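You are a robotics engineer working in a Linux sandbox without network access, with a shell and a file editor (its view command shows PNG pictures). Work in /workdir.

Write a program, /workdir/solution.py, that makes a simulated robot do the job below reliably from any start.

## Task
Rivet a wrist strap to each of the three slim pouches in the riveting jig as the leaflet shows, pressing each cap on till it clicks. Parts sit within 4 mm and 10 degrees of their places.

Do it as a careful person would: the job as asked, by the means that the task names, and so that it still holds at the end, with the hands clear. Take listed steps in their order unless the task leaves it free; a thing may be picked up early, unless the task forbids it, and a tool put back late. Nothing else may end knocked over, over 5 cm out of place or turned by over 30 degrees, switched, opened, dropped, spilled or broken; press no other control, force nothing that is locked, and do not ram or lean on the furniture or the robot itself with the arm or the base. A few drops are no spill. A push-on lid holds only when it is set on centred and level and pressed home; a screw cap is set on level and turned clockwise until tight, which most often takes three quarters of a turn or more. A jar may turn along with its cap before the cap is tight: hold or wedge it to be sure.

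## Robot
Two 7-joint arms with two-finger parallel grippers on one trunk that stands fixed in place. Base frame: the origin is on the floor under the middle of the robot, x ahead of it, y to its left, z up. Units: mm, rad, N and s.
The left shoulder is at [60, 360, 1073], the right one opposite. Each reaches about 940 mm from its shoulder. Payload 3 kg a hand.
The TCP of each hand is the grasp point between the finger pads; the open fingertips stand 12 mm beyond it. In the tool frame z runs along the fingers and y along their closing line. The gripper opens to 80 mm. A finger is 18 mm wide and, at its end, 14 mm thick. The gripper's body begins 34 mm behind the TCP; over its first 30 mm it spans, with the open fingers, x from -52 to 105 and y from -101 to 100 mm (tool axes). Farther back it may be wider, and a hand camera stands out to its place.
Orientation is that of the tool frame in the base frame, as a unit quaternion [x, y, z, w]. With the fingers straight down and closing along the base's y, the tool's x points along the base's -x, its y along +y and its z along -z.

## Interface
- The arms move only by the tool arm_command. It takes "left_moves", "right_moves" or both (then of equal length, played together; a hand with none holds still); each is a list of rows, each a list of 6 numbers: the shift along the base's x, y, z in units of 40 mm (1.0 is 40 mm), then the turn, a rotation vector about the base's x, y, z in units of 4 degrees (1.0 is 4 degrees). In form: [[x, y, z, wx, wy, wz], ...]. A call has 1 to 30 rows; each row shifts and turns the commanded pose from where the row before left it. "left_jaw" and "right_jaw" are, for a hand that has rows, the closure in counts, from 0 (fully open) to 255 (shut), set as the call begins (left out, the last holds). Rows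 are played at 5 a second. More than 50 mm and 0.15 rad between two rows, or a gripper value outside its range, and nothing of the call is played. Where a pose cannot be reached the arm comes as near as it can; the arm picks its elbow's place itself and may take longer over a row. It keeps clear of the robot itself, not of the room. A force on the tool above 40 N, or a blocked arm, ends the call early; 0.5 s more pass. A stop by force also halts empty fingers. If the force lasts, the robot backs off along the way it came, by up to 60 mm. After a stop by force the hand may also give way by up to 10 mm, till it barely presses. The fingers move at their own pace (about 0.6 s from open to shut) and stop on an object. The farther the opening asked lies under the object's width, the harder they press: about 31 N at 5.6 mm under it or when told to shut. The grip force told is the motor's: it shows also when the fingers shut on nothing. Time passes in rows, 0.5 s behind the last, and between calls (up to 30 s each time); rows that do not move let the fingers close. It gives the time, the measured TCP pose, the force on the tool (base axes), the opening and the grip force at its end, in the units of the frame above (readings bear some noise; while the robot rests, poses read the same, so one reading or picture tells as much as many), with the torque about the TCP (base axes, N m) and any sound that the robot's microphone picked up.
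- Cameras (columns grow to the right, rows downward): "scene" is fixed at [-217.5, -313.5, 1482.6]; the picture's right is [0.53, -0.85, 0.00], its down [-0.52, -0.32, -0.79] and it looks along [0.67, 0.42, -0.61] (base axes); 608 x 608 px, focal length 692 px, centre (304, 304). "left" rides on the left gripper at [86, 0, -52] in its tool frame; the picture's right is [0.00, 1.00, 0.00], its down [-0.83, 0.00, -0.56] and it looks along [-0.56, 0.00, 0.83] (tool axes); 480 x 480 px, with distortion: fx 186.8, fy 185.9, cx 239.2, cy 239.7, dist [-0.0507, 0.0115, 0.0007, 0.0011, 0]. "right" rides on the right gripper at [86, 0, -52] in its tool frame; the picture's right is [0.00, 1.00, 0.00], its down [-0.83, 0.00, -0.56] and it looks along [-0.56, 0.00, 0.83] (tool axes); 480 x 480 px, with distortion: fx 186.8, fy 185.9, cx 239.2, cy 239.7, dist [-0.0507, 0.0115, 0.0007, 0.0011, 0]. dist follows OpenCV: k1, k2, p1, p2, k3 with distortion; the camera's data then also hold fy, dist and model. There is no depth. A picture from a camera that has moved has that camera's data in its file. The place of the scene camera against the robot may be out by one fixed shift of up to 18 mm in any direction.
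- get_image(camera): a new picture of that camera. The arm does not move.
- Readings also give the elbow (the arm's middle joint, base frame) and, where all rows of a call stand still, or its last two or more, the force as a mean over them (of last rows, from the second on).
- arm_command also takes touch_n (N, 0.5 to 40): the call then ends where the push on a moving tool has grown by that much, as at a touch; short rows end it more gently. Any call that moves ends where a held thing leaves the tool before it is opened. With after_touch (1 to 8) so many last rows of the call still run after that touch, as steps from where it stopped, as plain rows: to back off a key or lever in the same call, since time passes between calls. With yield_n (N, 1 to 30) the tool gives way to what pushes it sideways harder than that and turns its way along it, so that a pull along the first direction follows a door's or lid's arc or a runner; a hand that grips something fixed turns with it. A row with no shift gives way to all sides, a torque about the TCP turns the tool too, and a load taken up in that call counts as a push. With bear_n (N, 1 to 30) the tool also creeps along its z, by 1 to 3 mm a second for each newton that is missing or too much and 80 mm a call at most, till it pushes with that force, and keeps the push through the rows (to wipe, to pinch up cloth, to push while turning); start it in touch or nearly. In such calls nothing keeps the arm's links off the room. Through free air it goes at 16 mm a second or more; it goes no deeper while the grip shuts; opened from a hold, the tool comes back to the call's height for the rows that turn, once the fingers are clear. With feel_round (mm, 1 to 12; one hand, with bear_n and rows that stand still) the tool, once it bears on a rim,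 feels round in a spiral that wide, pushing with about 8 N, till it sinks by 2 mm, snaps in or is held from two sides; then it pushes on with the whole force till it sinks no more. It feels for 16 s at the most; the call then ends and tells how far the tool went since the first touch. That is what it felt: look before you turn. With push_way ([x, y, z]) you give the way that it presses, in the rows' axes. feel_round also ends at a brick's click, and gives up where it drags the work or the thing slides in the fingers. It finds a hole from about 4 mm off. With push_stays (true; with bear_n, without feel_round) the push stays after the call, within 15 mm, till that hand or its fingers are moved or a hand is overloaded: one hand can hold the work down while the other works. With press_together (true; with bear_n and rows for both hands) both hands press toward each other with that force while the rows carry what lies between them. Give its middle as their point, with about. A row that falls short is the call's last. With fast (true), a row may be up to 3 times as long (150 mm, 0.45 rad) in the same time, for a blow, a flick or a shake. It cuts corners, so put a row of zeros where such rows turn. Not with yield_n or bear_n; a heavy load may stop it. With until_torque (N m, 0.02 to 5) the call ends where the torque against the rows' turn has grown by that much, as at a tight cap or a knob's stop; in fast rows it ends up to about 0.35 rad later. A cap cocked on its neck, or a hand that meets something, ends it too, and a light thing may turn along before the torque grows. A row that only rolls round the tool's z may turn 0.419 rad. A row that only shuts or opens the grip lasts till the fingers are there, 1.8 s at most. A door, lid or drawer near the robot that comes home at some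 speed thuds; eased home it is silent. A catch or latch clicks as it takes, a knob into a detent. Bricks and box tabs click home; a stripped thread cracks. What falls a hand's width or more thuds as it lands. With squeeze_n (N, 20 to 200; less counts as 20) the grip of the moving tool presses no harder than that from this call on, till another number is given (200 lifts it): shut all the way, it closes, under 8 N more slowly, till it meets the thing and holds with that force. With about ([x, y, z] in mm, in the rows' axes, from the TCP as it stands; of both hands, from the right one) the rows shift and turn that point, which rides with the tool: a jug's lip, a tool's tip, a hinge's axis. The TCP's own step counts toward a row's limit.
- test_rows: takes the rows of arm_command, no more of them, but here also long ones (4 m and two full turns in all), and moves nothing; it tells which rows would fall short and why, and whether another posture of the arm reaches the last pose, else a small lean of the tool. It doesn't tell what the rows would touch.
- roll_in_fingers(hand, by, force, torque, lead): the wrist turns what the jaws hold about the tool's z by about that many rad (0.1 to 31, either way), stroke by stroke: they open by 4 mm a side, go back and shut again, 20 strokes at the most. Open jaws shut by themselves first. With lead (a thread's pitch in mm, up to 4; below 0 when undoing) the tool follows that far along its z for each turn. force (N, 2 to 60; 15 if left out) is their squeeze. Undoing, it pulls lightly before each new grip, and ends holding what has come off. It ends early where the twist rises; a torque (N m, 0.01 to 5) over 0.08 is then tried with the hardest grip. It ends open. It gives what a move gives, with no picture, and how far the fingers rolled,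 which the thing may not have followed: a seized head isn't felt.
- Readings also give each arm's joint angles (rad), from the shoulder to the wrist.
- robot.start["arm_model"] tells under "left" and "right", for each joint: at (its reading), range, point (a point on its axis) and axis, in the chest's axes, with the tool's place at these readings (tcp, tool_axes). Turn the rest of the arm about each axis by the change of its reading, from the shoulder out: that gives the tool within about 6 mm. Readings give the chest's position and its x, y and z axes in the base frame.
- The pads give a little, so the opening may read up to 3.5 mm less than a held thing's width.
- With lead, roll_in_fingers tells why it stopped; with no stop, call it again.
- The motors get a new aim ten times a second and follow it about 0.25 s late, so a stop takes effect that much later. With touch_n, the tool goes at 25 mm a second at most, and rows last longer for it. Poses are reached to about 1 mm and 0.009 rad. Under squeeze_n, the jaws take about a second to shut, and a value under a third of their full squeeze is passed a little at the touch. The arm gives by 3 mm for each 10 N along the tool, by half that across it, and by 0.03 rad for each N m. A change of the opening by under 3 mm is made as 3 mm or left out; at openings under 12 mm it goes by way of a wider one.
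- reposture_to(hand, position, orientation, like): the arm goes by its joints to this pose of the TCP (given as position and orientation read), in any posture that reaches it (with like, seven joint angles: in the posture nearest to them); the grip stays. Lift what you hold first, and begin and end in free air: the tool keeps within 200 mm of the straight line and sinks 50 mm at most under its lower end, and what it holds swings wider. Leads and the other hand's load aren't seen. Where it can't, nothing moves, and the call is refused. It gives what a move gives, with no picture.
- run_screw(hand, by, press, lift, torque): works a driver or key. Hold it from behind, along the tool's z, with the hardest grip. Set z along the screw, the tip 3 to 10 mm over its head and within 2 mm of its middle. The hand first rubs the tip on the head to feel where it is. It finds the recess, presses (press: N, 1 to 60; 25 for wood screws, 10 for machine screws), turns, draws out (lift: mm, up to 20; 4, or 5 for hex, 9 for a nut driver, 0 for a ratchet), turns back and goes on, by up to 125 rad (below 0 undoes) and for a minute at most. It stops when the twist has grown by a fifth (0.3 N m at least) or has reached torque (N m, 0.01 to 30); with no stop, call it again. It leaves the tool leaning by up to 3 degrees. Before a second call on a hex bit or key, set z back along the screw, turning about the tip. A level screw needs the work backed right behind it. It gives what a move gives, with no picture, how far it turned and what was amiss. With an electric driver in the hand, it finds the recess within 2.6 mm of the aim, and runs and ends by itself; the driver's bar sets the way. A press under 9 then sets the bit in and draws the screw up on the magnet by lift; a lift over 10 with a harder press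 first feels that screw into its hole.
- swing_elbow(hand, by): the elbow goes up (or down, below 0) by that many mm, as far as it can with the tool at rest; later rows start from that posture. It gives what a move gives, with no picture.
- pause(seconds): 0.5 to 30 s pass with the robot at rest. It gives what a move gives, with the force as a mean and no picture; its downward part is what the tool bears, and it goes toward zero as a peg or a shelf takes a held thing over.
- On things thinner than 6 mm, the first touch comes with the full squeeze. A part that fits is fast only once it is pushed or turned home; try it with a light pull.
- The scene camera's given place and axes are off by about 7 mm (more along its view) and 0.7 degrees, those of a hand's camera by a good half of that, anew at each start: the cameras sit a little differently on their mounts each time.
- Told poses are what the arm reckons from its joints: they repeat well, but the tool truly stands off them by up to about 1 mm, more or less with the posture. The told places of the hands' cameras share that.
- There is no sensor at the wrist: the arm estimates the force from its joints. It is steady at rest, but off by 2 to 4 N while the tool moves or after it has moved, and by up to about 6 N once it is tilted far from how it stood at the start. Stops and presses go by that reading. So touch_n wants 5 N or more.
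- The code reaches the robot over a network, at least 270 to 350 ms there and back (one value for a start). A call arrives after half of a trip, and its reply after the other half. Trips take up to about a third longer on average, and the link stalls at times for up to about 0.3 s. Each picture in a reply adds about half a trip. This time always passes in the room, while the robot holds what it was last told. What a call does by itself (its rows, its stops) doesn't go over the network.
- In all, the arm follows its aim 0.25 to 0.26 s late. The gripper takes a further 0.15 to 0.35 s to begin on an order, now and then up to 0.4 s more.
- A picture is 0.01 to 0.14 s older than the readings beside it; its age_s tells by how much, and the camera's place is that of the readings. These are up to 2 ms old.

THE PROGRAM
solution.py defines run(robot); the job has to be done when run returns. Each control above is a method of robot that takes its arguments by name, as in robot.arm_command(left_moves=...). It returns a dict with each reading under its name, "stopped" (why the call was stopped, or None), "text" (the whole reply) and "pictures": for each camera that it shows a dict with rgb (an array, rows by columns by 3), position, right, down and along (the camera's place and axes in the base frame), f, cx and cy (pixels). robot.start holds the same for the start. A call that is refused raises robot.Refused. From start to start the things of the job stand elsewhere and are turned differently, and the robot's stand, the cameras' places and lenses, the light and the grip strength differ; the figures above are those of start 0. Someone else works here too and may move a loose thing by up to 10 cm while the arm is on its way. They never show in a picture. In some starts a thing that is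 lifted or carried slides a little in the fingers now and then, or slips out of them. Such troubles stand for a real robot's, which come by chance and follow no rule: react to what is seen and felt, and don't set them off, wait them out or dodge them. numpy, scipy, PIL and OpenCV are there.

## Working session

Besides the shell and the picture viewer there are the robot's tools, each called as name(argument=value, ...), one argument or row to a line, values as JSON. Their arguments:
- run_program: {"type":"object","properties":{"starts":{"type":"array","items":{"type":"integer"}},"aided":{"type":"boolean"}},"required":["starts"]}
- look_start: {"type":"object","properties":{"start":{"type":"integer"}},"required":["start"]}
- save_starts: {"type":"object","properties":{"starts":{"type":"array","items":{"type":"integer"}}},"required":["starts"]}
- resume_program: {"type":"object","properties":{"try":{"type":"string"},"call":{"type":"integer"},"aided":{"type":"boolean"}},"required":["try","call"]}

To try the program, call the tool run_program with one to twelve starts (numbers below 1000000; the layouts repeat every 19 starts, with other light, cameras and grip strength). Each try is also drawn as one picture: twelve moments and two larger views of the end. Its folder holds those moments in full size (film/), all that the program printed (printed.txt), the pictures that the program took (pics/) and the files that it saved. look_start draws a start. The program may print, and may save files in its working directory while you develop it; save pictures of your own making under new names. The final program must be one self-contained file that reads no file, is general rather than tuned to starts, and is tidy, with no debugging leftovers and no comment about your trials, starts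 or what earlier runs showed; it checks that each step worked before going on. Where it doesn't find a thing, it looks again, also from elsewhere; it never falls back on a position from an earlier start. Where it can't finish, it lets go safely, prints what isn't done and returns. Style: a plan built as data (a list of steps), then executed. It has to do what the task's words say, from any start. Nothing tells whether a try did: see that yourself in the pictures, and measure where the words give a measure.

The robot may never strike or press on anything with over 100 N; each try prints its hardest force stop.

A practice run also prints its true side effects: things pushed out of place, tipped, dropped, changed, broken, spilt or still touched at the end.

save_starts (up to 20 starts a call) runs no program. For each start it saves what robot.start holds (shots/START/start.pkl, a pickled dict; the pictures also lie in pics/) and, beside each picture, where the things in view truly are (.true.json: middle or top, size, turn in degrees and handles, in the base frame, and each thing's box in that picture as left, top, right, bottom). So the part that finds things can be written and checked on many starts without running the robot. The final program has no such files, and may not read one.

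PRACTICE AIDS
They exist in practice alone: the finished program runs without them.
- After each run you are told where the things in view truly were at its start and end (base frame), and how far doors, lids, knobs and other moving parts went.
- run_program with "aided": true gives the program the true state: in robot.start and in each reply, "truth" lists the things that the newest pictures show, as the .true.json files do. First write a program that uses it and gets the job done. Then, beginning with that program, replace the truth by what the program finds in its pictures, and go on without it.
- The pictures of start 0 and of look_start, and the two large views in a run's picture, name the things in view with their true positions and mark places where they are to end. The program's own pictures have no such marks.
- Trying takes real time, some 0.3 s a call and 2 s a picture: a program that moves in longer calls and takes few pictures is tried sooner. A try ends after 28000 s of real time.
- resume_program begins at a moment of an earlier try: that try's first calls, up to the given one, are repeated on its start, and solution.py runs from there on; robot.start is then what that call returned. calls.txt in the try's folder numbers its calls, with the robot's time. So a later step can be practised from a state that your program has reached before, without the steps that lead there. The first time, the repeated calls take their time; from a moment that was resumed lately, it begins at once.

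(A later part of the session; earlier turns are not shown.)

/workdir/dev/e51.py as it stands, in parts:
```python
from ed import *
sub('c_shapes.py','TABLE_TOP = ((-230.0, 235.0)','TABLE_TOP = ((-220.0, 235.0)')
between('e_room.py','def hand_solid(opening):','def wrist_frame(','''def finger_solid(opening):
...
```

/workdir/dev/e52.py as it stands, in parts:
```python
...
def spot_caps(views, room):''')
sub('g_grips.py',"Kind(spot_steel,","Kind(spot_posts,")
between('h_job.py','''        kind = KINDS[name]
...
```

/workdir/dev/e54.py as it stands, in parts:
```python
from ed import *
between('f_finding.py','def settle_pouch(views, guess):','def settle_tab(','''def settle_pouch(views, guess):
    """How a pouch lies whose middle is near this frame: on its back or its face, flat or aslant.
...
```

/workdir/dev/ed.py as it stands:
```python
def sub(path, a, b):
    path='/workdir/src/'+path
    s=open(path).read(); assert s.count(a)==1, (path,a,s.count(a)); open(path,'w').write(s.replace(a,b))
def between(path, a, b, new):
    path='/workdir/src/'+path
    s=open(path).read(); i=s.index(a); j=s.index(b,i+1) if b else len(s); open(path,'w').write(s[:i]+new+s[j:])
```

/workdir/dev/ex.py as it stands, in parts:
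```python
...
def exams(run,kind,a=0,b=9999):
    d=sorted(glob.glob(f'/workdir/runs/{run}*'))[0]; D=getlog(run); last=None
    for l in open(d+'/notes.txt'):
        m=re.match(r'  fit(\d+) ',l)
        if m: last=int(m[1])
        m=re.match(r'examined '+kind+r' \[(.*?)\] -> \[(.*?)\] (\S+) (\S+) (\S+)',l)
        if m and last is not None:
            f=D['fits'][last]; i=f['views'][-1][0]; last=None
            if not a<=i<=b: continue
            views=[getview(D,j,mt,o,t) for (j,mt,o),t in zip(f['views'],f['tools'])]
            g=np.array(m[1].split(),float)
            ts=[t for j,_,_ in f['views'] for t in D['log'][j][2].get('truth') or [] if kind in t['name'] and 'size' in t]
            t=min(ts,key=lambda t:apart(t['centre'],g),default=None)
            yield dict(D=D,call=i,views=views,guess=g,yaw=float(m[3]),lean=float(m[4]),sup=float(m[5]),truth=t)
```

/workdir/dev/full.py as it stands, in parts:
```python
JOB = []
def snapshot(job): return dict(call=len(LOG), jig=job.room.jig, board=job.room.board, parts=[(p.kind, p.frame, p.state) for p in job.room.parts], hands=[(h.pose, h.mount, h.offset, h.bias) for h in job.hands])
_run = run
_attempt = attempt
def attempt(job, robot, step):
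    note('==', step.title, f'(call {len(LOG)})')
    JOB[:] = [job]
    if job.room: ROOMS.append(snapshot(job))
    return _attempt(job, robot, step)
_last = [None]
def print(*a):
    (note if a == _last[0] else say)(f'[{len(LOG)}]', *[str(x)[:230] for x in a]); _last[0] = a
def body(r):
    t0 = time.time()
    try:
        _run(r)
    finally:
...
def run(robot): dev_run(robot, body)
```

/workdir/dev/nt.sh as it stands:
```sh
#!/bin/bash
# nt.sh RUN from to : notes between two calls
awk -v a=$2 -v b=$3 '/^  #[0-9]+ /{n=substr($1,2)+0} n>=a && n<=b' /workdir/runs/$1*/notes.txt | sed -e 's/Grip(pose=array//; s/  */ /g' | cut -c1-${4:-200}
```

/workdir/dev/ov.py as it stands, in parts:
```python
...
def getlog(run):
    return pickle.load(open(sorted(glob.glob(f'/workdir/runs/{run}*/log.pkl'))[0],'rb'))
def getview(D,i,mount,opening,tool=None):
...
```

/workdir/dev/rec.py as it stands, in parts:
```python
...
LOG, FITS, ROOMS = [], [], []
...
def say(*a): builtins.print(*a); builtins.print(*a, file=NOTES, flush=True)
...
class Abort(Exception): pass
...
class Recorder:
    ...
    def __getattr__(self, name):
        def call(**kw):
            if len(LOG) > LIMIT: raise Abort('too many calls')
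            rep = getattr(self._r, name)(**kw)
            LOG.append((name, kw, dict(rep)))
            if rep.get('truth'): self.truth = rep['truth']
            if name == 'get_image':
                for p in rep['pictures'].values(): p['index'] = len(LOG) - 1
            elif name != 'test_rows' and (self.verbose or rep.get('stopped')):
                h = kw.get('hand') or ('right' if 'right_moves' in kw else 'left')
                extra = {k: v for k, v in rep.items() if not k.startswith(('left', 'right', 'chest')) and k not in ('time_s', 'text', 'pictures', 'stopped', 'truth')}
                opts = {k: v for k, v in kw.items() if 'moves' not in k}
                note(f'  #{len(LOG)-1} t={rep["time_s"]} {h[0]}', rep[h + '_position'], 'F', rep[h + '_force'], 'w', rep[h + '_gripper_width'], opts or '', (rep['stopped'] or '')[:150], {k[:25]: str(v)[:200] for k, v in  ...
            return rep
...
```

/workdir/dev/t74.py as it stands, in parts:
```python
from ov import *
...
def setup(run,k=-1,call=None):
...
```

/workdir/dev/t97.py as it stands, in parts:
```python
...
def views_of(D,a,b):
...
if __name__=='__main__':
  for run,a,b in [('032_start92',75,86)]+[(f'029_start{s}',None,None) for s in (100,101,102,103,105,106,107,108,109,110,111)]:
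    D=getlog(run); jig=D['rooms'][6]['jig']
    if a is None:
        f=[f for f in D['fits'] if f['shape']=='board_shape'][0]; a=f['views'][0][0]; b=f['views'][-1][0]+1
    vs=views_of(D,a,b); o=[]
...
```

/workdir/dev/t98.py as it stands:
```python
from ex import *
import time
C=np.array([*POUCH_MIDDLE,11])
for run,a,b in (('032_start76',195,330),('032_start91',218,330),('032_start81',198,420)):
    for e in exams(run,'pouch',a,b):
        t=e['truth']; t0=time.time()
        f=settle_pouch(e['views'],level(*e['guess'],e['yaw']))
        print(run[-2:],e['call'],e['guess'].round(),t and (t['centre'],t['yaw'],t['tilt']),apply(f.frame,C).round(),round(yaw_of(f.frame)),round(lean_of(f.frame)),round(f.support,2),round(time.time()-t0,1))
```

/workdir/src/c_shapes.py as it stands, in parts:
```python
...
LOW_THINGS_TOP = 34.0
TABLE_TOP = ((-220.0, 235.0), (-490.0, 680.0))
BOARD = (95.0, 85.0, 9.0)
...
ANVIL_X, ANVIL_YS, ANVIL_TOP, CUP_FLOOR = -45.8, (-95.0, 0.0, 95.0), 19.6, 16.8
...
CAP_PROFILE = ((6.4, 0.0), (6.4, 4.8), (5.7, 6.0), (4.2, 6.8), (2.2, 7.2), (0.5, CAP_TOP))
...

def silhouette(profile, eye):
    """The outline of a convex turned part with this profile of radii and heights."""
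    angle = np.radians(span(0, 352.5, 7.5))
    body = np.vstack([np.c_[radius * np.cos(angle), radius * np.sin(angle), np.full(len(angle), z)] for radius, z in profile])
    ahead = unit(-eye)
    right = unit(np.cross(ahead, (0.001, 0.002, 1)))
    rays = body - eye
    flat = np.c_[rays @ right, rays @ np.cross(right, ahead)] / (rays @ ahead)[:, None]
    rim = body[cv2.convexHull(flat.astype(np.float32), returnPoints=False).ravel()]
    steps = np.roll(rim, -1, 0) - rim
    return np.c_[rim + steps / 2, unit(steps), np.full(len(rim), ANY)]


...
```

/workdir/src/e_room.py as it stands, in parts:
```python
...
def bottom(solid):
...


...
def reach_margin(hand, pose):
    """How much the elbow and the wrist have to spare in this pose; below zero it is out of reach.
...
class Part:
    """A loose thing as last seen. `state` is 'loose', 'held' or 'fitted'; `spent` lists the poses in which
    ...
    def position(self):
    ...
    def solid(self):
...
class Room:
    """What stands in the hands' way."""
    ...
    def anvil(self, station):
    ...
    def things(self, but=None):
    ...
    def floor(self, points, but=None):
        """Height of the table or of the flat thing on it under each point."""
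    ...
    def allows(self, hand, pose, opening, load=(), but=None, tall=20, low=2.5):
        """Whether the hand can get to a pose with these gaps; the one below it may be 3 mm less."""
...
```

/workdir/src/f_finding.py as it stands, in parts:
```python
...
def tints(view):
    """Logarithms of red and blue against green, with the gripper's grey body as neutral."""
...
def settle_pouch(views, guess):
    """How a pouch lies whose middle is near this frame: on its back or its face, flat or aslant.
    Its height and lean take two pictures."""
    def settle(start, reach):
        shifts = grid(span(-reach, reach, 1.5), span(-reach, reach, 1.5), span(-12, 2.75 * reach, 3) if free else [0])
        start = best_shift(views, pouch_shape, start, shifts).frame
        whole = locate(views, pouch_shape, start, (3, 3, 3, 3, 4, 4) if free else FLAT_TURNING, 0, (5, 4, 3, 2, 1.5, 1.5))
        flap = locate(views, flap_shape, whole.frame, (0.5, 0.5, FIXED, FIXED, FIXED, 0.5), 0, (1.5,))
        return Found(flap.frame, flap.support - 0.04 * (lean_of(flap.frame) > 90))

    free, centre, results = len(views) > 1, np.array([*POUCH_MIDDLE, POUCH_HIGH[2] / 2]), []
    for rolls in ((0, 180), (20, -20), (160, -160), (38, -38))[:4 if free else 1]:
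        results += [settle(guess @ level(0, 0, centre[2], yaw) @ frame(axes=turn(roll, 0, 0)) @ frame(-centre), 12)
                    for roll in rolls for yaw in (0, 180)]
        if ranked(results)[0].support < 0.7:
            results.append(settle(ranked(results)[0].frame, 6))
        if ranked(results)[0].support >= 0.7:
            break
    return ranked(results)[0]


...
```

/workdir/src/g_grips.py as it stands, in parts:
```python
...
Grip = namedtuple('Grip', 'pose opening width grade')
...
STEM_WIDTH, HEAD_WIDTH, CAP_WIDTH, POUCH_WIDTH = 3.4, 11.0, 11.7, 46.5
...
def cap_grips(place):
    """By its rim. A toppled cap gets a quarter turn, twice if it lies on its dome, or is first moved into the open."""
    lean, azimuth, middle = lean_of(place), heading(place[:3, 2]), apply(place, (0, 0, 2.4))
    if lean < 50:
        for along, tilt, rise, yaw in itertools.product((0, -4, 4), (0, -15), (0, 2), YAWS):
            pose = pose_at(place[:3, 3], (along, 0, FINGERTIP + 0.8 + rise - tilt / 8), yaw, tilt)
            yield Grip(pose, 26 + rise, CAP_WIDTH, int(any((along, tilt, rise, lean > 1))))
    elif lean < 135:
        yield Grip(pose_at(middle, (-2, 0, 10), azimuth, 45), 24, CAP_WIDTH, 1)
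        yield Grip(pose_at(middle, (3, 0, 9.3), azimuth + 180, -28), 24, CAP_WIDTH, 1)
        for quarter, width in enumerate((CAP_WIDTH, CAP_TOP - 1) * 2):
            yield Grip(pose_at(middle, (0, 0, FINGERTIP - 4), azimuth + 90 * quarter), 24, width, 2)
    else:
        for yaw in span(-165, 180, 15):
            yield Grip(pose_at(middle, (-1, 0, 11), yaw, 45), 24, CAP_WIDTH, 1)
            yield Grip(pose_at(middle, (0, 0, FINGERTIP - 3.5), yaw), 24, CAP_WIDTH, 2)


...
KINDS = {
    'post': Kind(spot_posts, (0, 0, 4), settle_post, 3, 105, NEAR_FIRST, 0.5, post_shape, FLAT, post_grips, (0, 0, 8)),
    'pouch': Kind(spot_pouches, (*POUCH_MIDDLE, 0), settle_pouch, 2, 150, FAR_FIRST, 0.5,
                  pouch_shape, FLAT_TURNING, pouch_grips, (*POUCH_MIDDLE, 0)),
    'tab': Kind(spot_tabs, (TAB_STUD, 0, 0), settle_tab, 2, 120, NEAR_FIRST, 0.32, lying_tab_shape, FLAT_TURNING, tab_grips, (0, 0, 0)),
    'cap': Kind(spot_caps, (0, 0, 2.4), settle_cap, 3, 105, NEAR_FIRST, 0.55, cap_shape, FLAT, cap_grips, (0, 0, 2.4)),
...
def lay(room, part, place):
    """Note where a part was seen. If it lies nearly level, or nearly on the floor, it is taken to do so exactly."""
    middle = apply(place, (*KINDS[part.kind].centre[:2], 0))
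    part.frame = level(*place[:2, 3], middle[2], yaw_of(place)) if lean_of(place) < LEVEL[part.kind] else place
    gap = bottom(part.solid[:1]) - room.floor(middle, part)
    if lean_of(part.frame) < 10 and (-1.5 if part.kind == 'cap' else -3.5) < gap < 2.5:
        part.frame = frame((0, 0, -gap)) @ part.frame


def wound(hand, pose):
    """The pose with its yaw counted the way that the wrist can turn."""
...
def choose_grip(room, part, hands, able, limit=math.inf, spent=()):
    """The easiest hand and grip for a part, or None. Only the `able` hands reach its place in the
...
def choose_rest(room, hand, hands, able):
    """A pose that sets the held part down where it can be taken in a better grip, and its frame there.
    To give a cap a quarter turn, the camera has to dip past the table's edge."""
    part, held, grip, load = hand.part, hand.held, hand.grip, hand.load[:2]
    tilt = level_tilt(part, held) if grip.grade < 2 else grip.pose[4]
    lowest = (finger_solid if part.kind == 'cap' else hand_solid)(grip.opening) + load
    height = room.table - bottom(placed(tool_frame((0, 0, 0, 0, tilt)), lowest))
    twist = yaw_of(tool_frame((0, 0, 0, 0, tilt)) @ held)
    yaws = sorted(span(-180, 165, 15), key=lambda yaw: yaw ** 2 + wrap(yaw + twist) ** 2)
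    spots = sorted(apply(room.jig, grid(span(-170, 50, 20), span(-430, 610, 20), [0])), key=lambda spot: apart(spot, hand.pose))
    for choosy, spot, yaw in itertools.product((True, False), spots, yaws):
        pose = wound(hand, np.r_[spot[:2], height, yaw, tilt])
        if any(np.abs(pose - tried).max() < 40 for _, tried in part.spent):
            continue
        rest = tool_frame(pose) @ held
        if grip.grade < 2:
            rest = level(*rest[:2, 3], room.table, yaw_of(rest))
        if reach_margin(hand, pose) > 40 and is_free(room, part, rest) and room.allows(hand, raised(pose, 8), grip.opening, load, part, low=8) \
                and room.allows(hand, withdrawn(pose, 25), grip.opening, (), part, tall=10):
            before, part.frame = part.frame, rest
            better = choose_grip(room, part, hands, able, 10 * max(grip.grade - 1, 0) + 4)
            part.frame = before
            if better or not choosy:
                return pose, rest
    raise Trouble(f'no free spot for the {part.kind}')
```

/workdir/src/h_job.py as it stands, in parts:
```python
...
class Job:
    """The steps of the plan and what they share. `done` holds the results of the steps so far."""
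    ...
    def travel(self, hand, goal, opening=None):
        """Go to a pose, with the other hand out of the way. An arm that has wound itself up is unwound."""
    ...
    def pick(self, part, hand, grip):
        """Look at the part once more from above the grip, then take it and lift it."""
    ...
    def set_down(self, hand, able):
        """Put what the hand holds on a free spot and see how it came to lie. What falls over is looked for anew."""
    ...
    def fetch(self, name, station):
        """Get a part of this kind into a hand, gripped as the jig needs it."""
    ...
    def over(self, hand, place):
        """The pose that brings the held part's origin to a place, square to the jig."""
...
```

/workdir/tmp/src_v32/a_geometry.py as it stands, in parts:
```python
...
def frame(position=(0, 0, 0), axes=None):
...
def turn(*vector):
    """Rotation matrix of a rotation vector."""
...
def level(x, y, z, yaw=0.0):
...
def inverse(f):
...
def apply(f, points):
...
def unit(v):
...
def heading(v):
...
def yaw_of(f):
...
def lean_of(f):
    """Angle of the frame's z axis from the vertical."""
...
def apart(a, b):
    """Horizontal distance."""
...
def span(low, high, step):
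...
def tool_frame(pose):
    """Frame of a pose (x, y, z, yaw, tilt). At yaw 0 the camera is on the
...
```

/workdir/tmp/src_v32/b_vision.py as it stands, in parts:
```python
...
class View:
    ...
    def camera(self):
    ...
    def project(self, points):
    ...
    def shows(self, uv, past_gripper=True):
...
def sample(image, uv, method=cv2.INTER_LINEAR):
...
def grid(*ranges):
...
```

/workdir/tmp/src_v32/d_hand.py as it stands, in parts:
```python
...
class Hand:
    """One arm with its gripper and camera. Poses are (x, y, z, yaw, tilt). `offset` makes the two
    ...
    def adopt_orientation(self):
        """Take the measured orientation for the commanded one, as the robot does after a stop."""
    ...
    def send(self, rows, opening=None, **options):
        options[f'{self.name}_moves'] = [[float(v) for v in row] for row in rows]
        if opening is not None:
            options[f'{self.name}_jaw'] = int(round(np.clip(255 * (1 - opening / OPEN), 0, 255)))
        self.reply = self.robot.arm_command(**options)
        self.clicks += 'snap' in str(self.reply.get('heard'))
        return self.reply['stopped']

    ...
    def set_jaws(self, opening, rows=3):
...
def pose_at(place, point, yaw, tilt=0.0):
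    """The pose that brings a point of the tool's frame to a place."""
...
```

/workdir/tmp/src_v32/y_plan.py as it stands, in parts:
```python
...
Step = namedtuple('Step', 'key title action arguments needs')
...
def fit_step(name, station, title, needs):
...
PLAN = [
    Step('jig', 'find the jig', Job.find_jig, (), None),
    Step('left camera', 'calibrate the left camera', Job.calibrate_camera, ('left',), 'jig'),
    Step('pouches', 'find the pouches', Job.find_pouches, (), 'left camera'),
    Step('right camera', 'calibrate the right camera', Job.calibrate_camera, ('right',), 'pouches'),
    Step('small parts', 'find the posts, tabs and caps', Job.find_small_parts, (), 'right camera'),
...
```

```bash
cd /workdir/dev && cat > e55.py <<'E'
from ed import *
sub('f_finding.py','((0, 180), (20, -20), (160, -160), (38, -38))[:4 if free else 1]','((0, 180), (20, -20), (160, -160))[:3 if free else 1]')
sub('f_finding.py','flap.support - 0.04 * (lean_of(flap.frame) > 90))','flap.support - 0.04 * (lean_of(flap.frame) > 12))')
E
python e55.py; python t98.py | cut -c1-150 | awk '$(NF-1)>0.43' | cut -c1-120 | tail -7
cat > mkres.py <<'E'
# builds dev/resume.py from "RUN:CALL" arguments (CALL = number in the INJECTED / trouble line)
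from ov import *
import base64,zlib,re
S={}
for a in sys.argv[1:]:
    run,call=a.split(':'); call=int(call); D=getlog(run); L=D['log']
    R=[r for r in D['rooms'] if r['call']==call][0]
    fake=type('R',(),{'start':L[0][2]})()
    notes=open(sorted(glob.glob(f'/workdir/runs/{run}*'))[0]+'/notes.txt').read()
    upto=notes[:notes.index(f'  #{call-1} t=')] if f'  #{call-1} t=' in notes else notes[:notes.index(f'(call {call})')]
    rivets=[]
    for m in re.finditer(r'== press the (\w+) cap.*?pressed (\d)',upto,re.S):
        if m[2]!='0': rivets.append({'left':2,'middle':1,'right':0}[m[1]])
    last=[e for e in L[:call] if e[0]=='arm_command'][-1]
    S[round(L[call-1][2]['time_s'],1)]=dict(room=R,setbacks=[Hand(fake,n).setback for n in ('left','right')],rivets=rivets,active='right' if 'right_moves' in last[1] else 'left',name=a)
    print(a,'resume at call',call-1,L[call-1][2]['time_s'],rivets,[(k,s) for k,f,s in R['parts'] if s=='held'])
def plain(o):
    if isinstance(o,np.ndarray): return o.tolist()
    if isinstance(o,np.floating): return float(o)
    if isinstance(o,dict): return {k:plain(v) for k,v in o.items()}
    if isinstance(o,(list,tuple)): return [plain(v) for v in o]
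    return o
open('resume.py','w').write('STATES = '+repr(plain(S))+'''
_job_init = Job.__init__
Hand.told_setback = lambda self, picture: 0.0
def _resumed(self, robot):
    robot.start = dict(robot.start, pictures={'left': None, 'right': None})
    _job_init(self, robot)
    S = STATES[min(STATES, key=lambda t: abs(t - robot.start['time_s']))]; R = S['room']
    say('resumed', S['name'])
    self.room = room = Room(np.array(R['jig'])); room.board = np.array(R['board'])
    for hand, (pose, mount, offset, bias), setback in zip(self.hands, R['hands'], S['setbacks']):
        hand.mount, hand.offset, hand.bias, hand.setback = np.array(mount), np.array(offset), np.array(bias), setback
        hand.angles = np.array(pose[3:]); hand.adopt_orientation()
    self.active = getattr(self, S['active'])
    self.done = {key: None for key in ('jig', 'left camera', 'pouches', 'right camera', 'small parts')}
    for kind, f, state in R['parts']:
        part = Part(kind, np.array(f)); part.state = state
        if state == 'held':
            part.frame, part.state = level(*self.active.pose[:3]) @ frame(-np.array(KINDS[kind].centre) * (0.9 * (kind == 'pouch'))), 'loose'
            self.lost.append(part); self.fallen.add(kind)
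            continue
        room.parts.append(part)
        if state == 'fitted':
            n = min(range(3), key=lambda n: apart(room.anvil(n)[:3, 3], part.position)); self.done[kind, n] = part
            self.clicks_before[n] = 0
    for n in S['rivets']: self.done['rivet', n] = None
Job.__init__ = _resumed
LIMIT = 420
''')
E
python mkres.py 032_start108:302 032_start85:434 032_start92:560 032_start88:476 032_start83:249 032_start86:256 032_start92:75 032_start91:218 032_start76:195 032_start86:297 032_start89:523; cd ..; dev/mk.sh dev/full.py dev/resume.py
```

```text
81 260 [515. 448. 740.] ([515.0, 448.0, 751.0], -174.0, 0) [515. 448. 753.] 6 2 0.97 1.0
81 282 [465. 277. 740.] ([466.0, 279.0, 757.0], -179.0, 22) [466. 278. 764.] 1 21 0.54 3.5
81 304 [465. 277. 740.] ([466.0, 279.0, 757.0], -179.0, 22) [469. 277. 766.] 1 20 0.52 4.0
81 346 [465. 280. 740.] ([466.0, 279.0, 757.0], -179.0, 22) [466. 279. 757.] 1 22 0.88 2.3
81 350 [569. 540. 740.] ([559.0, 586.0, 751.0], -74.0, 0) [567. 551. 770.] -74 153 0.49 3.8
81 368 [465. 277. 740.] ([466.0, 279.0, 757.0], -179.0, 22) [466. 278. 764.] 1 22 0.55 3.1
81 372 [544. 625. 740.] ([559.0, 586.0, 751.0], -74.0, 0) [548. 624. 762.] 106 163 0.44 3.2
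032_start108:302 resume at call 301 545.7 [2] [('cap', 'held')]
032_start85:434 resume at call 433 899.8 [2] [('cap', 'held')]
032_start92:560 resume at call 559 998.7 [1] [('cap', 'held')]
032_start88:476 resume at call 475 904.8 [] [('cap', 'held')]
032_start83:249 resume at call 248 478.9 [] [('tab', 'held')]
032_start86:256 resume at call 255 501.8 [] [('tab', 'held')]
032_start92:75 resume at call 74 151.6 [] [('post', 'held')]
032_start91:218 resume at call 217 449.5 [] [('pouch', 'held')]
032_start76:195 resume at call 194 375.4 [] [('pouch', 'held')]
032_start86:297 resume at call 296 586.2 [] [('cap', 'held')]
032_start89:523 resume at call 522 998.0 [] [('cap', 'held')]
2154 solution.py
```

resume_program(
  try="032_start108",
  call=301,
  aided=true,
)

```text
start 108: the program ran to its end; ended at 1876 s after 420 calls; force stops 0; side effects: riv cap1 is still touched; picture: runs/033_start108/film.png
truly, at the start (base frame, mm): rivet post middle [387.0, -340.0, 747.0], turned -50.0 degrees; slim pouch middle [481.0, 300.0, 751.0], turned -170.0 degrees; short strap tab middle [484.0, -190.0, 763.0], turned -180.0 degrees; rivet post middle [622.0, -383.0, 747.0], turned 11.0 degrees; slim pouch middle [496.0, 404.0, 751.0], turned 171.0 degrees; short strap tab middle [484.0, -240.0, 763.0], turned -180.0 degrees; rivet post middle [346.0, 45.0, 747.0], turned 59.0 degrees; slim pouch middle [628.0, 534.0, 751.0], turned -10.0 degrees; short strap tab middle [484.0, -290.0, 763.0], turned -180.0 degrees; rivet cap middle [602.0, -190.0, 763.0], turned -90.0 degrees; rivet cap middle [602.0, -240.0, 763.0], turned -90.0 degrees; rivet cap middle [602.0, -290.0, 763.0], turned -90.0 degrees; strap leaflet middle [685.0, 65.0, 888.0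], turned -90.0 degrees; short wrist strap middle [394.0, -290.0, 751.0]; short wrist strap middle [394.0, -240.0, 751.0]; short wrist strap middle [394.0, -190.0, 751.0]
truly, at the end (base frame, mm): slim pouch middle [533.0, 170.0, 761.0], turned 179.0 degrees; short strap tab middle [448.0, 160.0, 765.0], turned -180.0 degrees; rivet post middle [470.0, -30.0, 764.0], turned 14.0 degrees; slim pouch middle [533.0, 75.0, 761.0], turned 179.0 degrees; short strap tab middle [448.0, 65.0, 765.0], turned -179.0 degrees; slim pouch middle [533.0, -20.0, 761.0], turned 180.0 degrees; short strap tab middle [448.0, -30.0, 765.0], turned -179.0 degrees; rivet cap middle [470.0, 160.0, 770.0], turned -138.0 degrees; rivet cap middle [426.0, -125.0, 769.0], turned -156.0 degrees; rivet cap middle [470.0, 65.0, 770.0], turned -90.0 degrees; short wrist strap middle [359.0, -31.0, 752.0]; rivet board middle [540.0, -240.0, 751.0], turned -90.0 degrees; short wrist strap middle [359.0, 63.0, 752.0]; riveting jig middle [515.0, 65.0, 754.0], turned -90.0 degrees; strap leaflet middle [685.0, 65.0, 888.0], turned -90.0 degrees
resumed 032_start108:302
[210] set a cap on the right post: no cap can be got at
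[315] set a cap on the right post: the cap slipped out of the fingers
calls 421 pictures 116 sim 1876.0 real 3873
Traceback (most recent call last):
  File "solution.py", line 2104, in dev_run
    body(rec)
    ~~~~^^^^^
  File "solution.py", line 2124, in body
    _run(r)
    ~~~~^^^
  File "solution.py", line 2053, in run
    failures[step.key] += not attempt(job, robot, step)
                              ~~~~~~~^^^^^^^^^^^^^^^^^^
  File "solution.py", line 2117, in attempt
    return _attempt(job, robot, step)
  File "solution.py", line 2044, in attempt
    job.done[step.key] = step.action(job, *step.arguments)
                         ~~~~~~~~~~~^^^^^^^^^^^^^^^^^^^^^^
  File "solution.py", line 1968, in fit_part
    hand, fitting = self.fetch(name, station), FITTINGS[name]
                    ~~~~~~~~~~^^^^^^^^^^^^^^^
  File "solution.py", line 1859, in fetch
    self.set_down(hand, self.able(station))
    ~~~~~~~~~~~~~^^^^^^^^^^^^^^^^^^^^^^^^^^
  File "solution.py", line 1803, in set_down
    hand.move(raised(pose, -6), step=1.5, touch_n=6)
    ~~~~~~~~~^^^^^^^^^^^^^^^^^^^^^^^^^^^^^^^^^^^^^^^
  File "solution.py", line 640, in move
    stopped = self.send([row for row, _, _ in chunk], opening, **options)
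  File "solution.py", line 621, in send
    self.reply = self.robot.arm_command(**options)
                 ~~~~~~~~~~~~~~~~~~~~~~^^^^^^^^^^^
  File "solution.py", line 2076, in call
    if len(LOG) > LIMIT: raise Abort('too many calls')
                         ^^^^^^^^^^^^^^^^^^^^^^^^^^^^^
<run_path>.Abort: too many calls
```

```bash
cd /workdir; dev/nt.sh 033_start108 0 430 130 | grep "examined\|^grip\|^slide\|^\[\|^==\|^glance" | sed 's/pose=//; s/, opening.*grade/ g/' | awk '!/examined/ || $NF>0.5' | cut -c1-140 | head -50
```

```text
== set a cap on the middle post (call 1)
examined cap [518.28 -74.71 750.03] -> [518.5 -72.87 757.48] 0 178 0.8386275395703976
grip cap [518.5 -72.87 757.48] right ([518.46, -72.82, 763.59, 75. , 0. ]) g=2)
examined cap [ 425.8 -124.61 740.03] -> [ 425.4 -124.39 747.95] -45 176 0.7735043527853267
grip cap [ 601.73 -289.45 759.03] right ([ 601.73, -289.45, 771.83, 0. , 0. ]) g=0)
== press the middle cap till it clicks (call 54)
== set a cap on the right post (call 66)
grip cap [ 425.4 -124.39 747.95] right ([ 425.23, -124.32, 754.06, 0. , 0. ]) g=2)
examined cap [ 425.34 -124.52 740.03] -> [ 425.74 -124.3 747.54] -45 179 0.6969439942974294
grip cap [ 425.74 -124.3 747.54] right ([ 425.69, -124.27, 753.65, 0. , 0. ]) g=2)
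examined cap [ 428.44 -123.01 740.03] -> [ 426.52 -123.61 747.11] 0 178 0.6703637578291847
grip cap [ 426.52 -123.61 747.11] right ([ 426.46, -123.55, 753.22, 0. , 0. ]) g=2)
examined cap [ 426.05 -124.46 740.03] -> [ 425.6 -125.53 748.15] 30 176 0.6772044509770169
grip cap [ 425.6 -125.53 748.15] right ([ 425.5 , -125.64, 754.25, 0. , 0. ]) g=2)
examined cap [ 426.56 -124.69 740.03] -> [ 427.08 -123.86 748. ] 15 177 0.6840637573961433
grip cap [ 427.08 -123.86 748. ] right ([ 426.93, -123.86, 754.1 , 0. , 0. ]) g=2)
examined cap [ 425.27 -124.52 740.03] -> [ 425.37 -123.81 747.11] 15 179 0.6498085622363441
grip cap [ 425.37 -123.81 747.11] right ([ 425.4 , -123.85, 753.21, 0. , 0. ]) g=2)
examined cap [ 426.04 -124.52 740.03] -> [ 425.96 -124.6 747.78] 15 177 0.6864829919522619
grip cap [ 425.96 -124.6 747.78] right ([ 425.85, -124.64, 753.88, 0. , 0. ]) g=2)
examined cap [ 426.23 -124.52 740.03] -> [ 426.08 -124.29 747.66] 15 177 0.77160323627578
grip cap [ 426.08 -124.29 747.66] right ([ 425.97, -124.31, 753.76, 0. , 0. ]) g=2)
examined cap [ 425.91 -124.52 740.03] -> [ 425.58 -124.24 747.64] 14 176 0.6358946124556347
[210] set a cap on the right post: no cap can be got at
== set a cap on the right post (call 210)
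grip cap [ 425.58 -124.24 747.64] right ([ 425.42, -124.31, 753.75, 0. , 0. ]) g=2)
examined cap [ 425.21 -124.52 740.03] -> [ 425.85 -124.16 747.56] 14 178 0.6697362381180199
grip cap [ 425.85 -124.16 747.56] right ([ 425.77, -124.13, 753.67, 0. , 0. ]) g=2)
examined cap [ 425.84 -124.52 740.03] -> [ 425.79 -123.43 747.62] 14 176 0.7218644303631861
grip cap [ 425.79 -123.43 747.62] right ([ 425.63, -123.38, 753.73, 0. , 0. ]) g=2)
examined cap [ 426. -124.52 740.03] -> [ 426.52 -124.01 747.38] 14 176 0.5931176652770627
grip cap [ 426.52 -124.01 747.38] right ([ 426.46, -124.15, 753.49, 0. , 0. ]) g=2)
examined cap [ 426.06 -124.52 740.03] -> [ 425.86 -124.23 747.69] 14 178 0.739562108481674
grip cap [ 425.86 -124.23 747.69] right ([ 425.78, -124.27, 753.79, 0. , 0. ]) g=2)
examined cap [ 426.11 -124.52 740.03] -> [ 425.81 -123.63 748.07] 14 177 0.6369475088554203
grip cap [ 425.81 -123.63 748.07] right ([ 425.73, -123.7 , 754.17, 0. , 0. ]) g=2)
examined cap [ 426.07 -124.52 740.03] -> [ 426.87 -124.01 747.51] 14 179 0.8311274987778758
grip cap [ 426.87 -124.01 747.51] right ([ 426.83, -123.98, 753.61, 0. , 0. ]) g=2)
[315] set a cap on the right post: the cap slipped out of the fingers
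== set a cap on the right post (call 315)
examined cap [ 426.95 -124.52 740.03] -> [ 425.39 -125.15 747.64] 0 175 0.6776933757256223
grip cap [ 425.39 -125.15 747.64] right ([ 425.2 , -125.26, 753.75, 0. , 0. ]) g=2)
examined cap [ 426.27 -124.52 740.03] -> [ 425.73 -123.72 747.93] 0 177 0.6360606999232749
grip cap [ 425.73 -123.72 747.93] right ([ 425.6 , -123.75, 754.04, 0. , 0. ]) g=2)
examined cap [ 425.69 -124.52 740.03] -> [ 426.49 -123.74 747.83] -1 177 0.6557010697612121
grip cap [ 426.49 -123.74 747.83] right ([ 426.38, -123.74, 753.93, 0. , 0. ]) g=2)
examined cap [ 426.94 -123.02 740.03] -> [ 426.34 -123.86 747.72] 0 178 0.6327757944923333
grip cap [ 426.34 -123.86 747.72] right ([ 426.28, -123.91, 753.82, 0. , 0. ]) g=2)
[399] set a cap on the right post: the cap slipped out of the fingers
== clear the hands (call 399)
```

```bash
cd /workdir/dev && cat > e56.py <<'E'
from ed import *
sub('g_grips.py','(-2, 0, 10), azimuth, 45)','(-3, 0, 10.2), azimuth, 45)')
sub('g_grips.py','(-1, 0, 11), yaw, 45)','(-3.2, 0, 11.2), yaw, 45)')
E
python e56.py; cat > t99.py <<'E'
from t74 import *
for run in ('032_start108','032_start85','032_start91','032_start86'):
  D,room,hands=setup(run,call=300); del D
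  room.parts=[p for p in room.parts if p.state!='held']
  for dz in (-0.8,0.5):
    p=Part('cap',room.jig@frame((-90,-190,7.3+dz),turn(178,0,0))); room.parts.append(p)
    for stage in range(3):
        t0=time.time(); c=None
        for limit in (5,15,math.inf):
            c=c or choose_grip(room,p,hands,hands,limit)
        h,g=c; print(run[-3:],round(room.jig[0,3]),dz,'lean',round(lean_of(p.frame)),h.name,g.pose.round(),g.grade,end=' ')
        if g.grade==0: print(); break
        h.part,h.grip,h.held=p,g,inverse(tool_frame(g.pose))@p.frame; p.state='held'
        pose,rest=choose_rest(room,h,hands,hands); f=tool_frame(pose)@h.held
        print('rest',pose.round(),round(lean_of(f)),round(reach_margin(h,pose)),round(time.time()-t0,1))
        p.state='loose'; h.part=None
        if g.grade==1 and lean_of(f)<40: p.frame=level(*f[:2,3],room.table)
        else: p.frame=frame((0,0,room.table+(6.4 if lean_of(f)<135 else 4.9)+dz-apply(f,(0,0,2.4))[2]))@f
    room.parts.remove(p)
E
python t99.py
```

```text
108 515 -0.8 lean 178 right [ 426. -125.  753.    0.    0.] 2 rest [ 407. -345.  753.    0.    0.] 178 67 0.2
108 515 -0.8 lean 178 right [ 407. -345.  753.    0.    0.] 2 rest [ 407. -345.  753.    0.    0.] 178 67 0.1
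108 515 -0.8 lean 178 right [ 407. -345.  753.    0.    0.] 2 rest [ 407. -345.  753.    0.    0.] 178 67 0.1
108 515 0.5 lean 178 right [ 420. -126.  756.  195.   45.] 1 rest [ 407. -345.  755.   90.  -46.] 88 113 0.1
108 515 0.5 lean 88 right [ 407. -329.  756.   92.   45.] 1 rest [ 407. -345.  755.   90.  -43.] 0 107 0.1
108 515 0.5 lean 0 right [ 407. -335.  753.    0.    0.] 0 Traceback (most recent call last):
  File "/workdir/dev/t99.py", line 11, in <module>
    h,g=c; print(run[-3:],round(room.jig[0,3]),dz,'lean',round(lean_of(p.frame)),h.name,g.pose.round(),g.grade,end=' ')
    ^^^
TypeError: cannot unpack non-iterable NoneType object
```

```bash
cd /workdir/dev && cat > e57.py <<'E'
from ed import *
sub('g_grips.py','''    gap = bottom(part.solid[:1]) - room.floor(middle, part)
    if lean_of(part.frame) < 10 and (-1.5 if part.kind == 'cap' else -3.5) < gap < 2.5:
        part.frame = frame((0, 0, -gap)) @ part.frame
''','''    if part.kind == 'cap':
        lowest, sunk = apply(part.frame, turned(CAP_PROFILE))[:, 2].min(), 1.5
    else:
        lowest, sunk = bottom(part.solid[:1]) if lean_of(part.frame) < 10 else math.inf, 3.5
    gap = lowest - room.floor(middle, part)
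    if -sunk < gap < 2.5:
        part.frame = frame((0, 0, -gap)) @ part.frame
''')
sub('c_shapes.py','''def silhouette(profile, eye):
    """The outline of a convex turned part with this profile of radii and heights."""
    angle = np.radians(span(0, 352.5, 7.5))
    body = np.vstack([np.c_[radius * np.cos(angle), radius * np.sin(angle), np.full(len(angle), z)] for radius, z in profile])
    ahead = unit(-eye)
''','''def turned(profile):
    """Points on a turned part with this profile of radii and heights."""
    angle = np.radians(span(0, 352.5, 7.5))
    return np.vstack([np.c_[radius * np.cos(angle), radius * np.sin(angle), np.full(len(angle), z)] for radius, z in profile])


def silhouette(profile, eye):
    """The outline of a convex turned part."""
    body, ahead = turned(profile), unit(-eye)
''')
E
python e57.py
cat > t94.py <<'E'
from t97 import *
for s in (100,102,105,108,110):
    D=getlog(f'029_start{s}'); jig=D['rooms'][6]['jig']
    f=[f for f in D['fits'] if f['shape']=='board_shape'][0]
    vs=views_of(D,8,f['views'][-1][0]+1); out=[]
    for lo,hi in ((-530,-440),(630,740)):
        ys=span(lo,hi,1); pts=apply(jig,grid(span(-180,100,5),ys,[0])).reshape(-1,len(ys),3)
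        v=min(vs,key=lambda v:apart(v.camera[:3,3],pts.mean((0,1))))
        uv=v.project(pts); t=sample(tints(v)[...,0].astype(np.float32),uv); t[~v.shows(uv)]=np.nan; p=np.nanmedian(t,0)
        d=np.nan_to_num(np.abs(p[:-6]-p[6:])); out.append((float(ys[3+np.argmax(d)]),round(float(d.max()),2)))
    print(s,out); del D
E
python t94.py 2>/dev/null
sed -i 's/frame((-90,-190,7.3+dz),turn(178,0,0))); room.parts.append(p)/frame((-150,60,7.3+dz),turn(178,0,0))); room.parts.append(p); lay(room,p,p.frame)/; s/^    room.parts.remove(p)/    room.parts.remove(p)/; s/@f$/@f; lay(room,p,p.frame)/' t99.py; python t99.py
```

```text
100 [(-479.0, 0.14), (695.0, 0.01)]
102 [(-479.0, 0.14), (719.0, 0.11)]
105 [(-477.0, 0.14), (719.0, 0.1)]
108 [(-479.0, 0.14), (679.0, 0.01)]
110 [(-478.0, 0.14), (719.0, 0.09)]
108 515 -0.8 lean 178 right [365. 125. 753.  90.   0.] 2 rest [ 407. -345.  753.   45.    0.] 178 67 0.2
108 515 -0.8 lean 178 right [ 412. -345.  755.   -0.   45.] 1 rest [ 407. -345.  755.   90.  -46.] 90 113 0.1
108 515 -0.8 lean 90 right [ 407. -329.  756.   89.   45.] 1 rest [ 407. -345.  755.   90.  -45.] 0 111 0.1
108 515 0.5 lean 178 right [365. 125. 753.  90.   0.] 2 rest [ 407. -345.  753.   45.    0.] 178 67 0.2
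108 515 0.5 lean 178 right [ 412. -345.  755.   -0.   45.] 1 rest [ 407. -345.  755.   90.  -46.] 90 113 0.1
108 515 0.5 lean 90 right [ 407. -329.  756.   89.   45.] 1 rest [ 407. -345.  755.   90.  -45.] 0 111 0.1
t85 616 -0.8 lean 178 right [461. 177. 755. 150.  45.] 1 rest [ 527. -316.  755.   60.  -46.] 90 153 0.1
t85 616 -0.8 lean 90 right [ 535. -302.  756.   62.   45.] 1 rest [ 527. -316.  755.   60.  -45.] 0 153 0.1
t85 616 -0.8 lean 0 right [ 532. -308.  753.   -0.    0.] 0 
t85 616 0.5 lean 178 right [461. 177. 755. 150.  45.] 1 rest [ 527. -316.  755.   60.  -46.] 90 153 0.1
t85 616 0.5 lean 90 right [ 535. -302.  756.   62.   45.] 1 rest [ 527. -316.  755.   60.  -45.] 0 153 0.1
t85 616 0.5 lean 0 right [ 532. -308.  753.   -0.    0.] 0 
t91 466 -0.8 lean 178 right [311. 227. 755. 150.  45.] 1 rest [ 437. -265.  755.   60.  -46.] 90 78 0.1
t91 466 -0.8 lean 90 right [ 442. -256.  755.  -28.    0.] 2 rest [ 437. -265.  757.    0.    0.] 90 105 0.0
t91 466 -0.8 lean 90 right [ 437. -260.  756.   90.   45.] 1 rest [ 437. -265.  755.   60.  -45.] 0 78 0.1
t91 466 0.5 lean 178 right [311. 227. 755. 150.  45.] 1 rest [ 437. -265.  755.   60.  -46.] 90 78 0.1
t91 466 0.5 lean 90 right [ 442. -256.  755.  -28.    0.] 2 rest [ 437. -265.  757.    0.    0.] 90 105 0.0
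t91 466 0.5 lean 90 right [ 437. -260.  756.   90.   45.] 1 rest [ 437. -265.  755.   60.  -45.] 0 78 0.1
t86 565 -0.8 lean 178 right [415. 224. 754.  90.   0.] 2 rest [ 417. -266.  754.   45.    0.] 178 88 0.4
t86 565 -0.8 lean 178 right [ 420. -271.  756.  -60.   45.] 1 rest [ 417. -266.  755.  -15.  -46.] 88 58 0.3
t86 565 -0.8 lean 88 right [ 432. -270.  756.  -17.   45.] 1 rest [ 417. -266.  756.   90.  -43.] 0 102 0.3
t86 565 0.5 lean 178 right [415. 224. 754.  90.   0.] 2 rest [ 417. -266.  754.   45.    0.] 178 88 0.4
t86 565 0.5 lean 178 right [ 420. -271.  756.  -60.   45.] 1 rest [ 417. -266.  755.  -15.  -46.] 88 58 0.3
t86 565 0.5 lean 88 right [ 432. -270.  756.  -17.   45.] 1 rest [ 417. -266.  756.   90.  -43.] 0 102 0.3
```

```bash
cd /workdir/dev && cat > e58.py <<'E'
from ed import *
sub('c_shapes.py','(-490.0, 680.0))','(-480.0, 720.0))')
sub('g_grips.py','''    twist = yaw_of(tool_frame((0, 0, 0, 0, tilt)) @ held)
''','''    resting = tool_frame((0, 0, 0, 0, tilt)) @ held
    twist, righted = yaw_of(resting), grip.grade < 2 and (part.kind != 'cap' or lean_of(resting) < 45)
''')
sub('g_grips.py','''        if grip.grade < 2:
            rest = level''','''        if righted:
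            rest = level''')
sub('g_grips.py','10 * max(grip.grade - 1, 0) + 4)','4 if righted else 14)')
E
python e58.py; python t99.py | grep " 0.5 "
cat > caps.py <<'E'
# development only: topples a cap on purpose, then lets the program stand it up; also drops a post over its anvil
_level_tilt = level_tilt
FORCE = []
def level_tilt(part, held): return FORCE.pop() if FORCE else _level_tilt(part, held)
def truth_of(job, word, where):
    ts = job.left.robot.things(word)
    t = min(ts, key=lambda t: apart(t['centre'], where), default=None)
    return t and (t['centre'], t['tilt'])
def topple(job):
    room, hand = job.room, job.right
    caps = [p for p in room.parts if p.kind == 'cap']
    for cap, yaw in itertools.product(caps, (0, 30, -30, 60, -60, 90, -90, 120, 150, 180)):
        grip = Grip(wound(hand, pose_at(apply(cap.frame, (0, 0, 2.4)), (-3, 0, 10.2), yaw, 45)), 24, CAP_WIDTH, 1)
        if room.allows(hand, grip.pose, 24, (), cap): break
    else: raise Abort('no way to topple')
    for other in caps:
        if other is not cap: other.state = 'fitted'
    job.pick(cap, hand, grip); FORCE.append(-45.0); job.set_down(hand, job.hands)
    say('on side', truth_of(job, 'cap', cap.position), cap.position.round(), round(lean_of(cap.frame)))
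    if int(job.left.robot.start['pictures']['scene']['rgb'].sum()) % 4 and 60 < lean_of(cap.frame) < 120:
        grip = Grip(wound(hand, pose_at(apply(cap.frame, (0, 0, 2.4)), (3, 0, 9.8), heading(cap.frame[:3, 2]), -28)), 24, CAP_WIDTH, 1)
        if room.allows(hand, grip.pose, 24, (), cap, low=0):
            job.pick(cap, hand, grip); FORCE.append(48.0); job.set_down(hand, job.hands)
            say('on dome', truth_of(job, 'cap', cap.position), cap.position.round(), round(lean_of(cap.frame)))
def righting(job):
    hand = job.fetch('cap', 0)
    say('FETCHED', len(LOG), truth_of(job, 'cap', hand.pose), hand.pose.round())
    job.set_down(hand, job.hands)
def drop_post(job):
    hand = job.fetch('post', 1)
    seat = np.r_[job.room.anvil(1)[:2, 3], job.room.table + CUP_FLOOR]
    job.travel(hand, job.over(hand, seat + (0, 0, 23)))
    hand.set_jaws(12); hand.set_jaws(0)
    say('post let go', truth_of(job, 'post', seat), seat.round())
PLAN[5:] = [Step('drop', 'drop a post', drop_post, (), 'small parts'), fit_step('post', 1, 'set a post into the {} anvil', 'drop'),
            Step('topple', 'topple a cap', topple, (), 'small parts'), Step('right', 'right the cap', righting, (), 'topple')]
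TRIES = 2
LIMIT = 260
E
cd ..; dev/mk.sh dev/full.py dev/caps.py
```

```text
108 515 0.5 lean 178 right [365. 125. 753.  90.   0.] 2 rest [ 407. -345.  753.   45.    0.] 178 67 0.2
108 515 0.5 lean 178 right [ 412. -345.  755.   -0.   45.] 1 rest [ 407. -345.  755.   90.  -46.] 90 113 0.1
108 515 0.5 lean 90 right [ 407. -329.  756.   89.   45.] 1 rest [ 407. -345.  755.   75.  -45.] 0 82 0.1
t85 616 0.5 lean 178 right [461. 177. 755. 150.  45.] 1 rest [ 527. -316.  755.   60.  -46.] 90 153 0.1
t85 616 0.5 lean 90 right [ 535. -302.  756.   62.   45.] 1 rest [ 527. -316.  755.   60.  -45.] 0 153 0.1
t85 616 0.5 lean 0 right [ 532. -308.  753.   -0.    0.] 0 
t91 466 0.5 lean 178 right [311. 227. 755. 150.  45.] 1 rest [ 437. -265.  755.   60.  -46.] 90 78 0.1
t91 466 0.5 lean 90 right [ 442. -256.  755.  -28.    0.] 2 rest [ 437. -265.  757.    0.    0.] 90 105 0.0
t91 466 0.5 lean 90 right [ 437. -260.  756.   90.   45.] 1 rest [ 437. -265.  755.   60.  -45.] 0 78 0.1
t86 565 0.5 lean 178 right [415. 224. 754.  90.   0.] 2 rest [ 417. -266.  754.   45.    0.] 178 88 0.4
t86 565 0.5 lean 178 right [ 420. -271.  756.  -60.   45.] 1 rest [ 417. -266.  755.  -15.  -46.] 88 58 0.2
t86 565 0.5 lean 88 right [ 432. -270.  756.  -17.   45.] 1 rest [ 417. -266.  756.   90.  -43.] 0 102 0.3
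2174 solution.py
```

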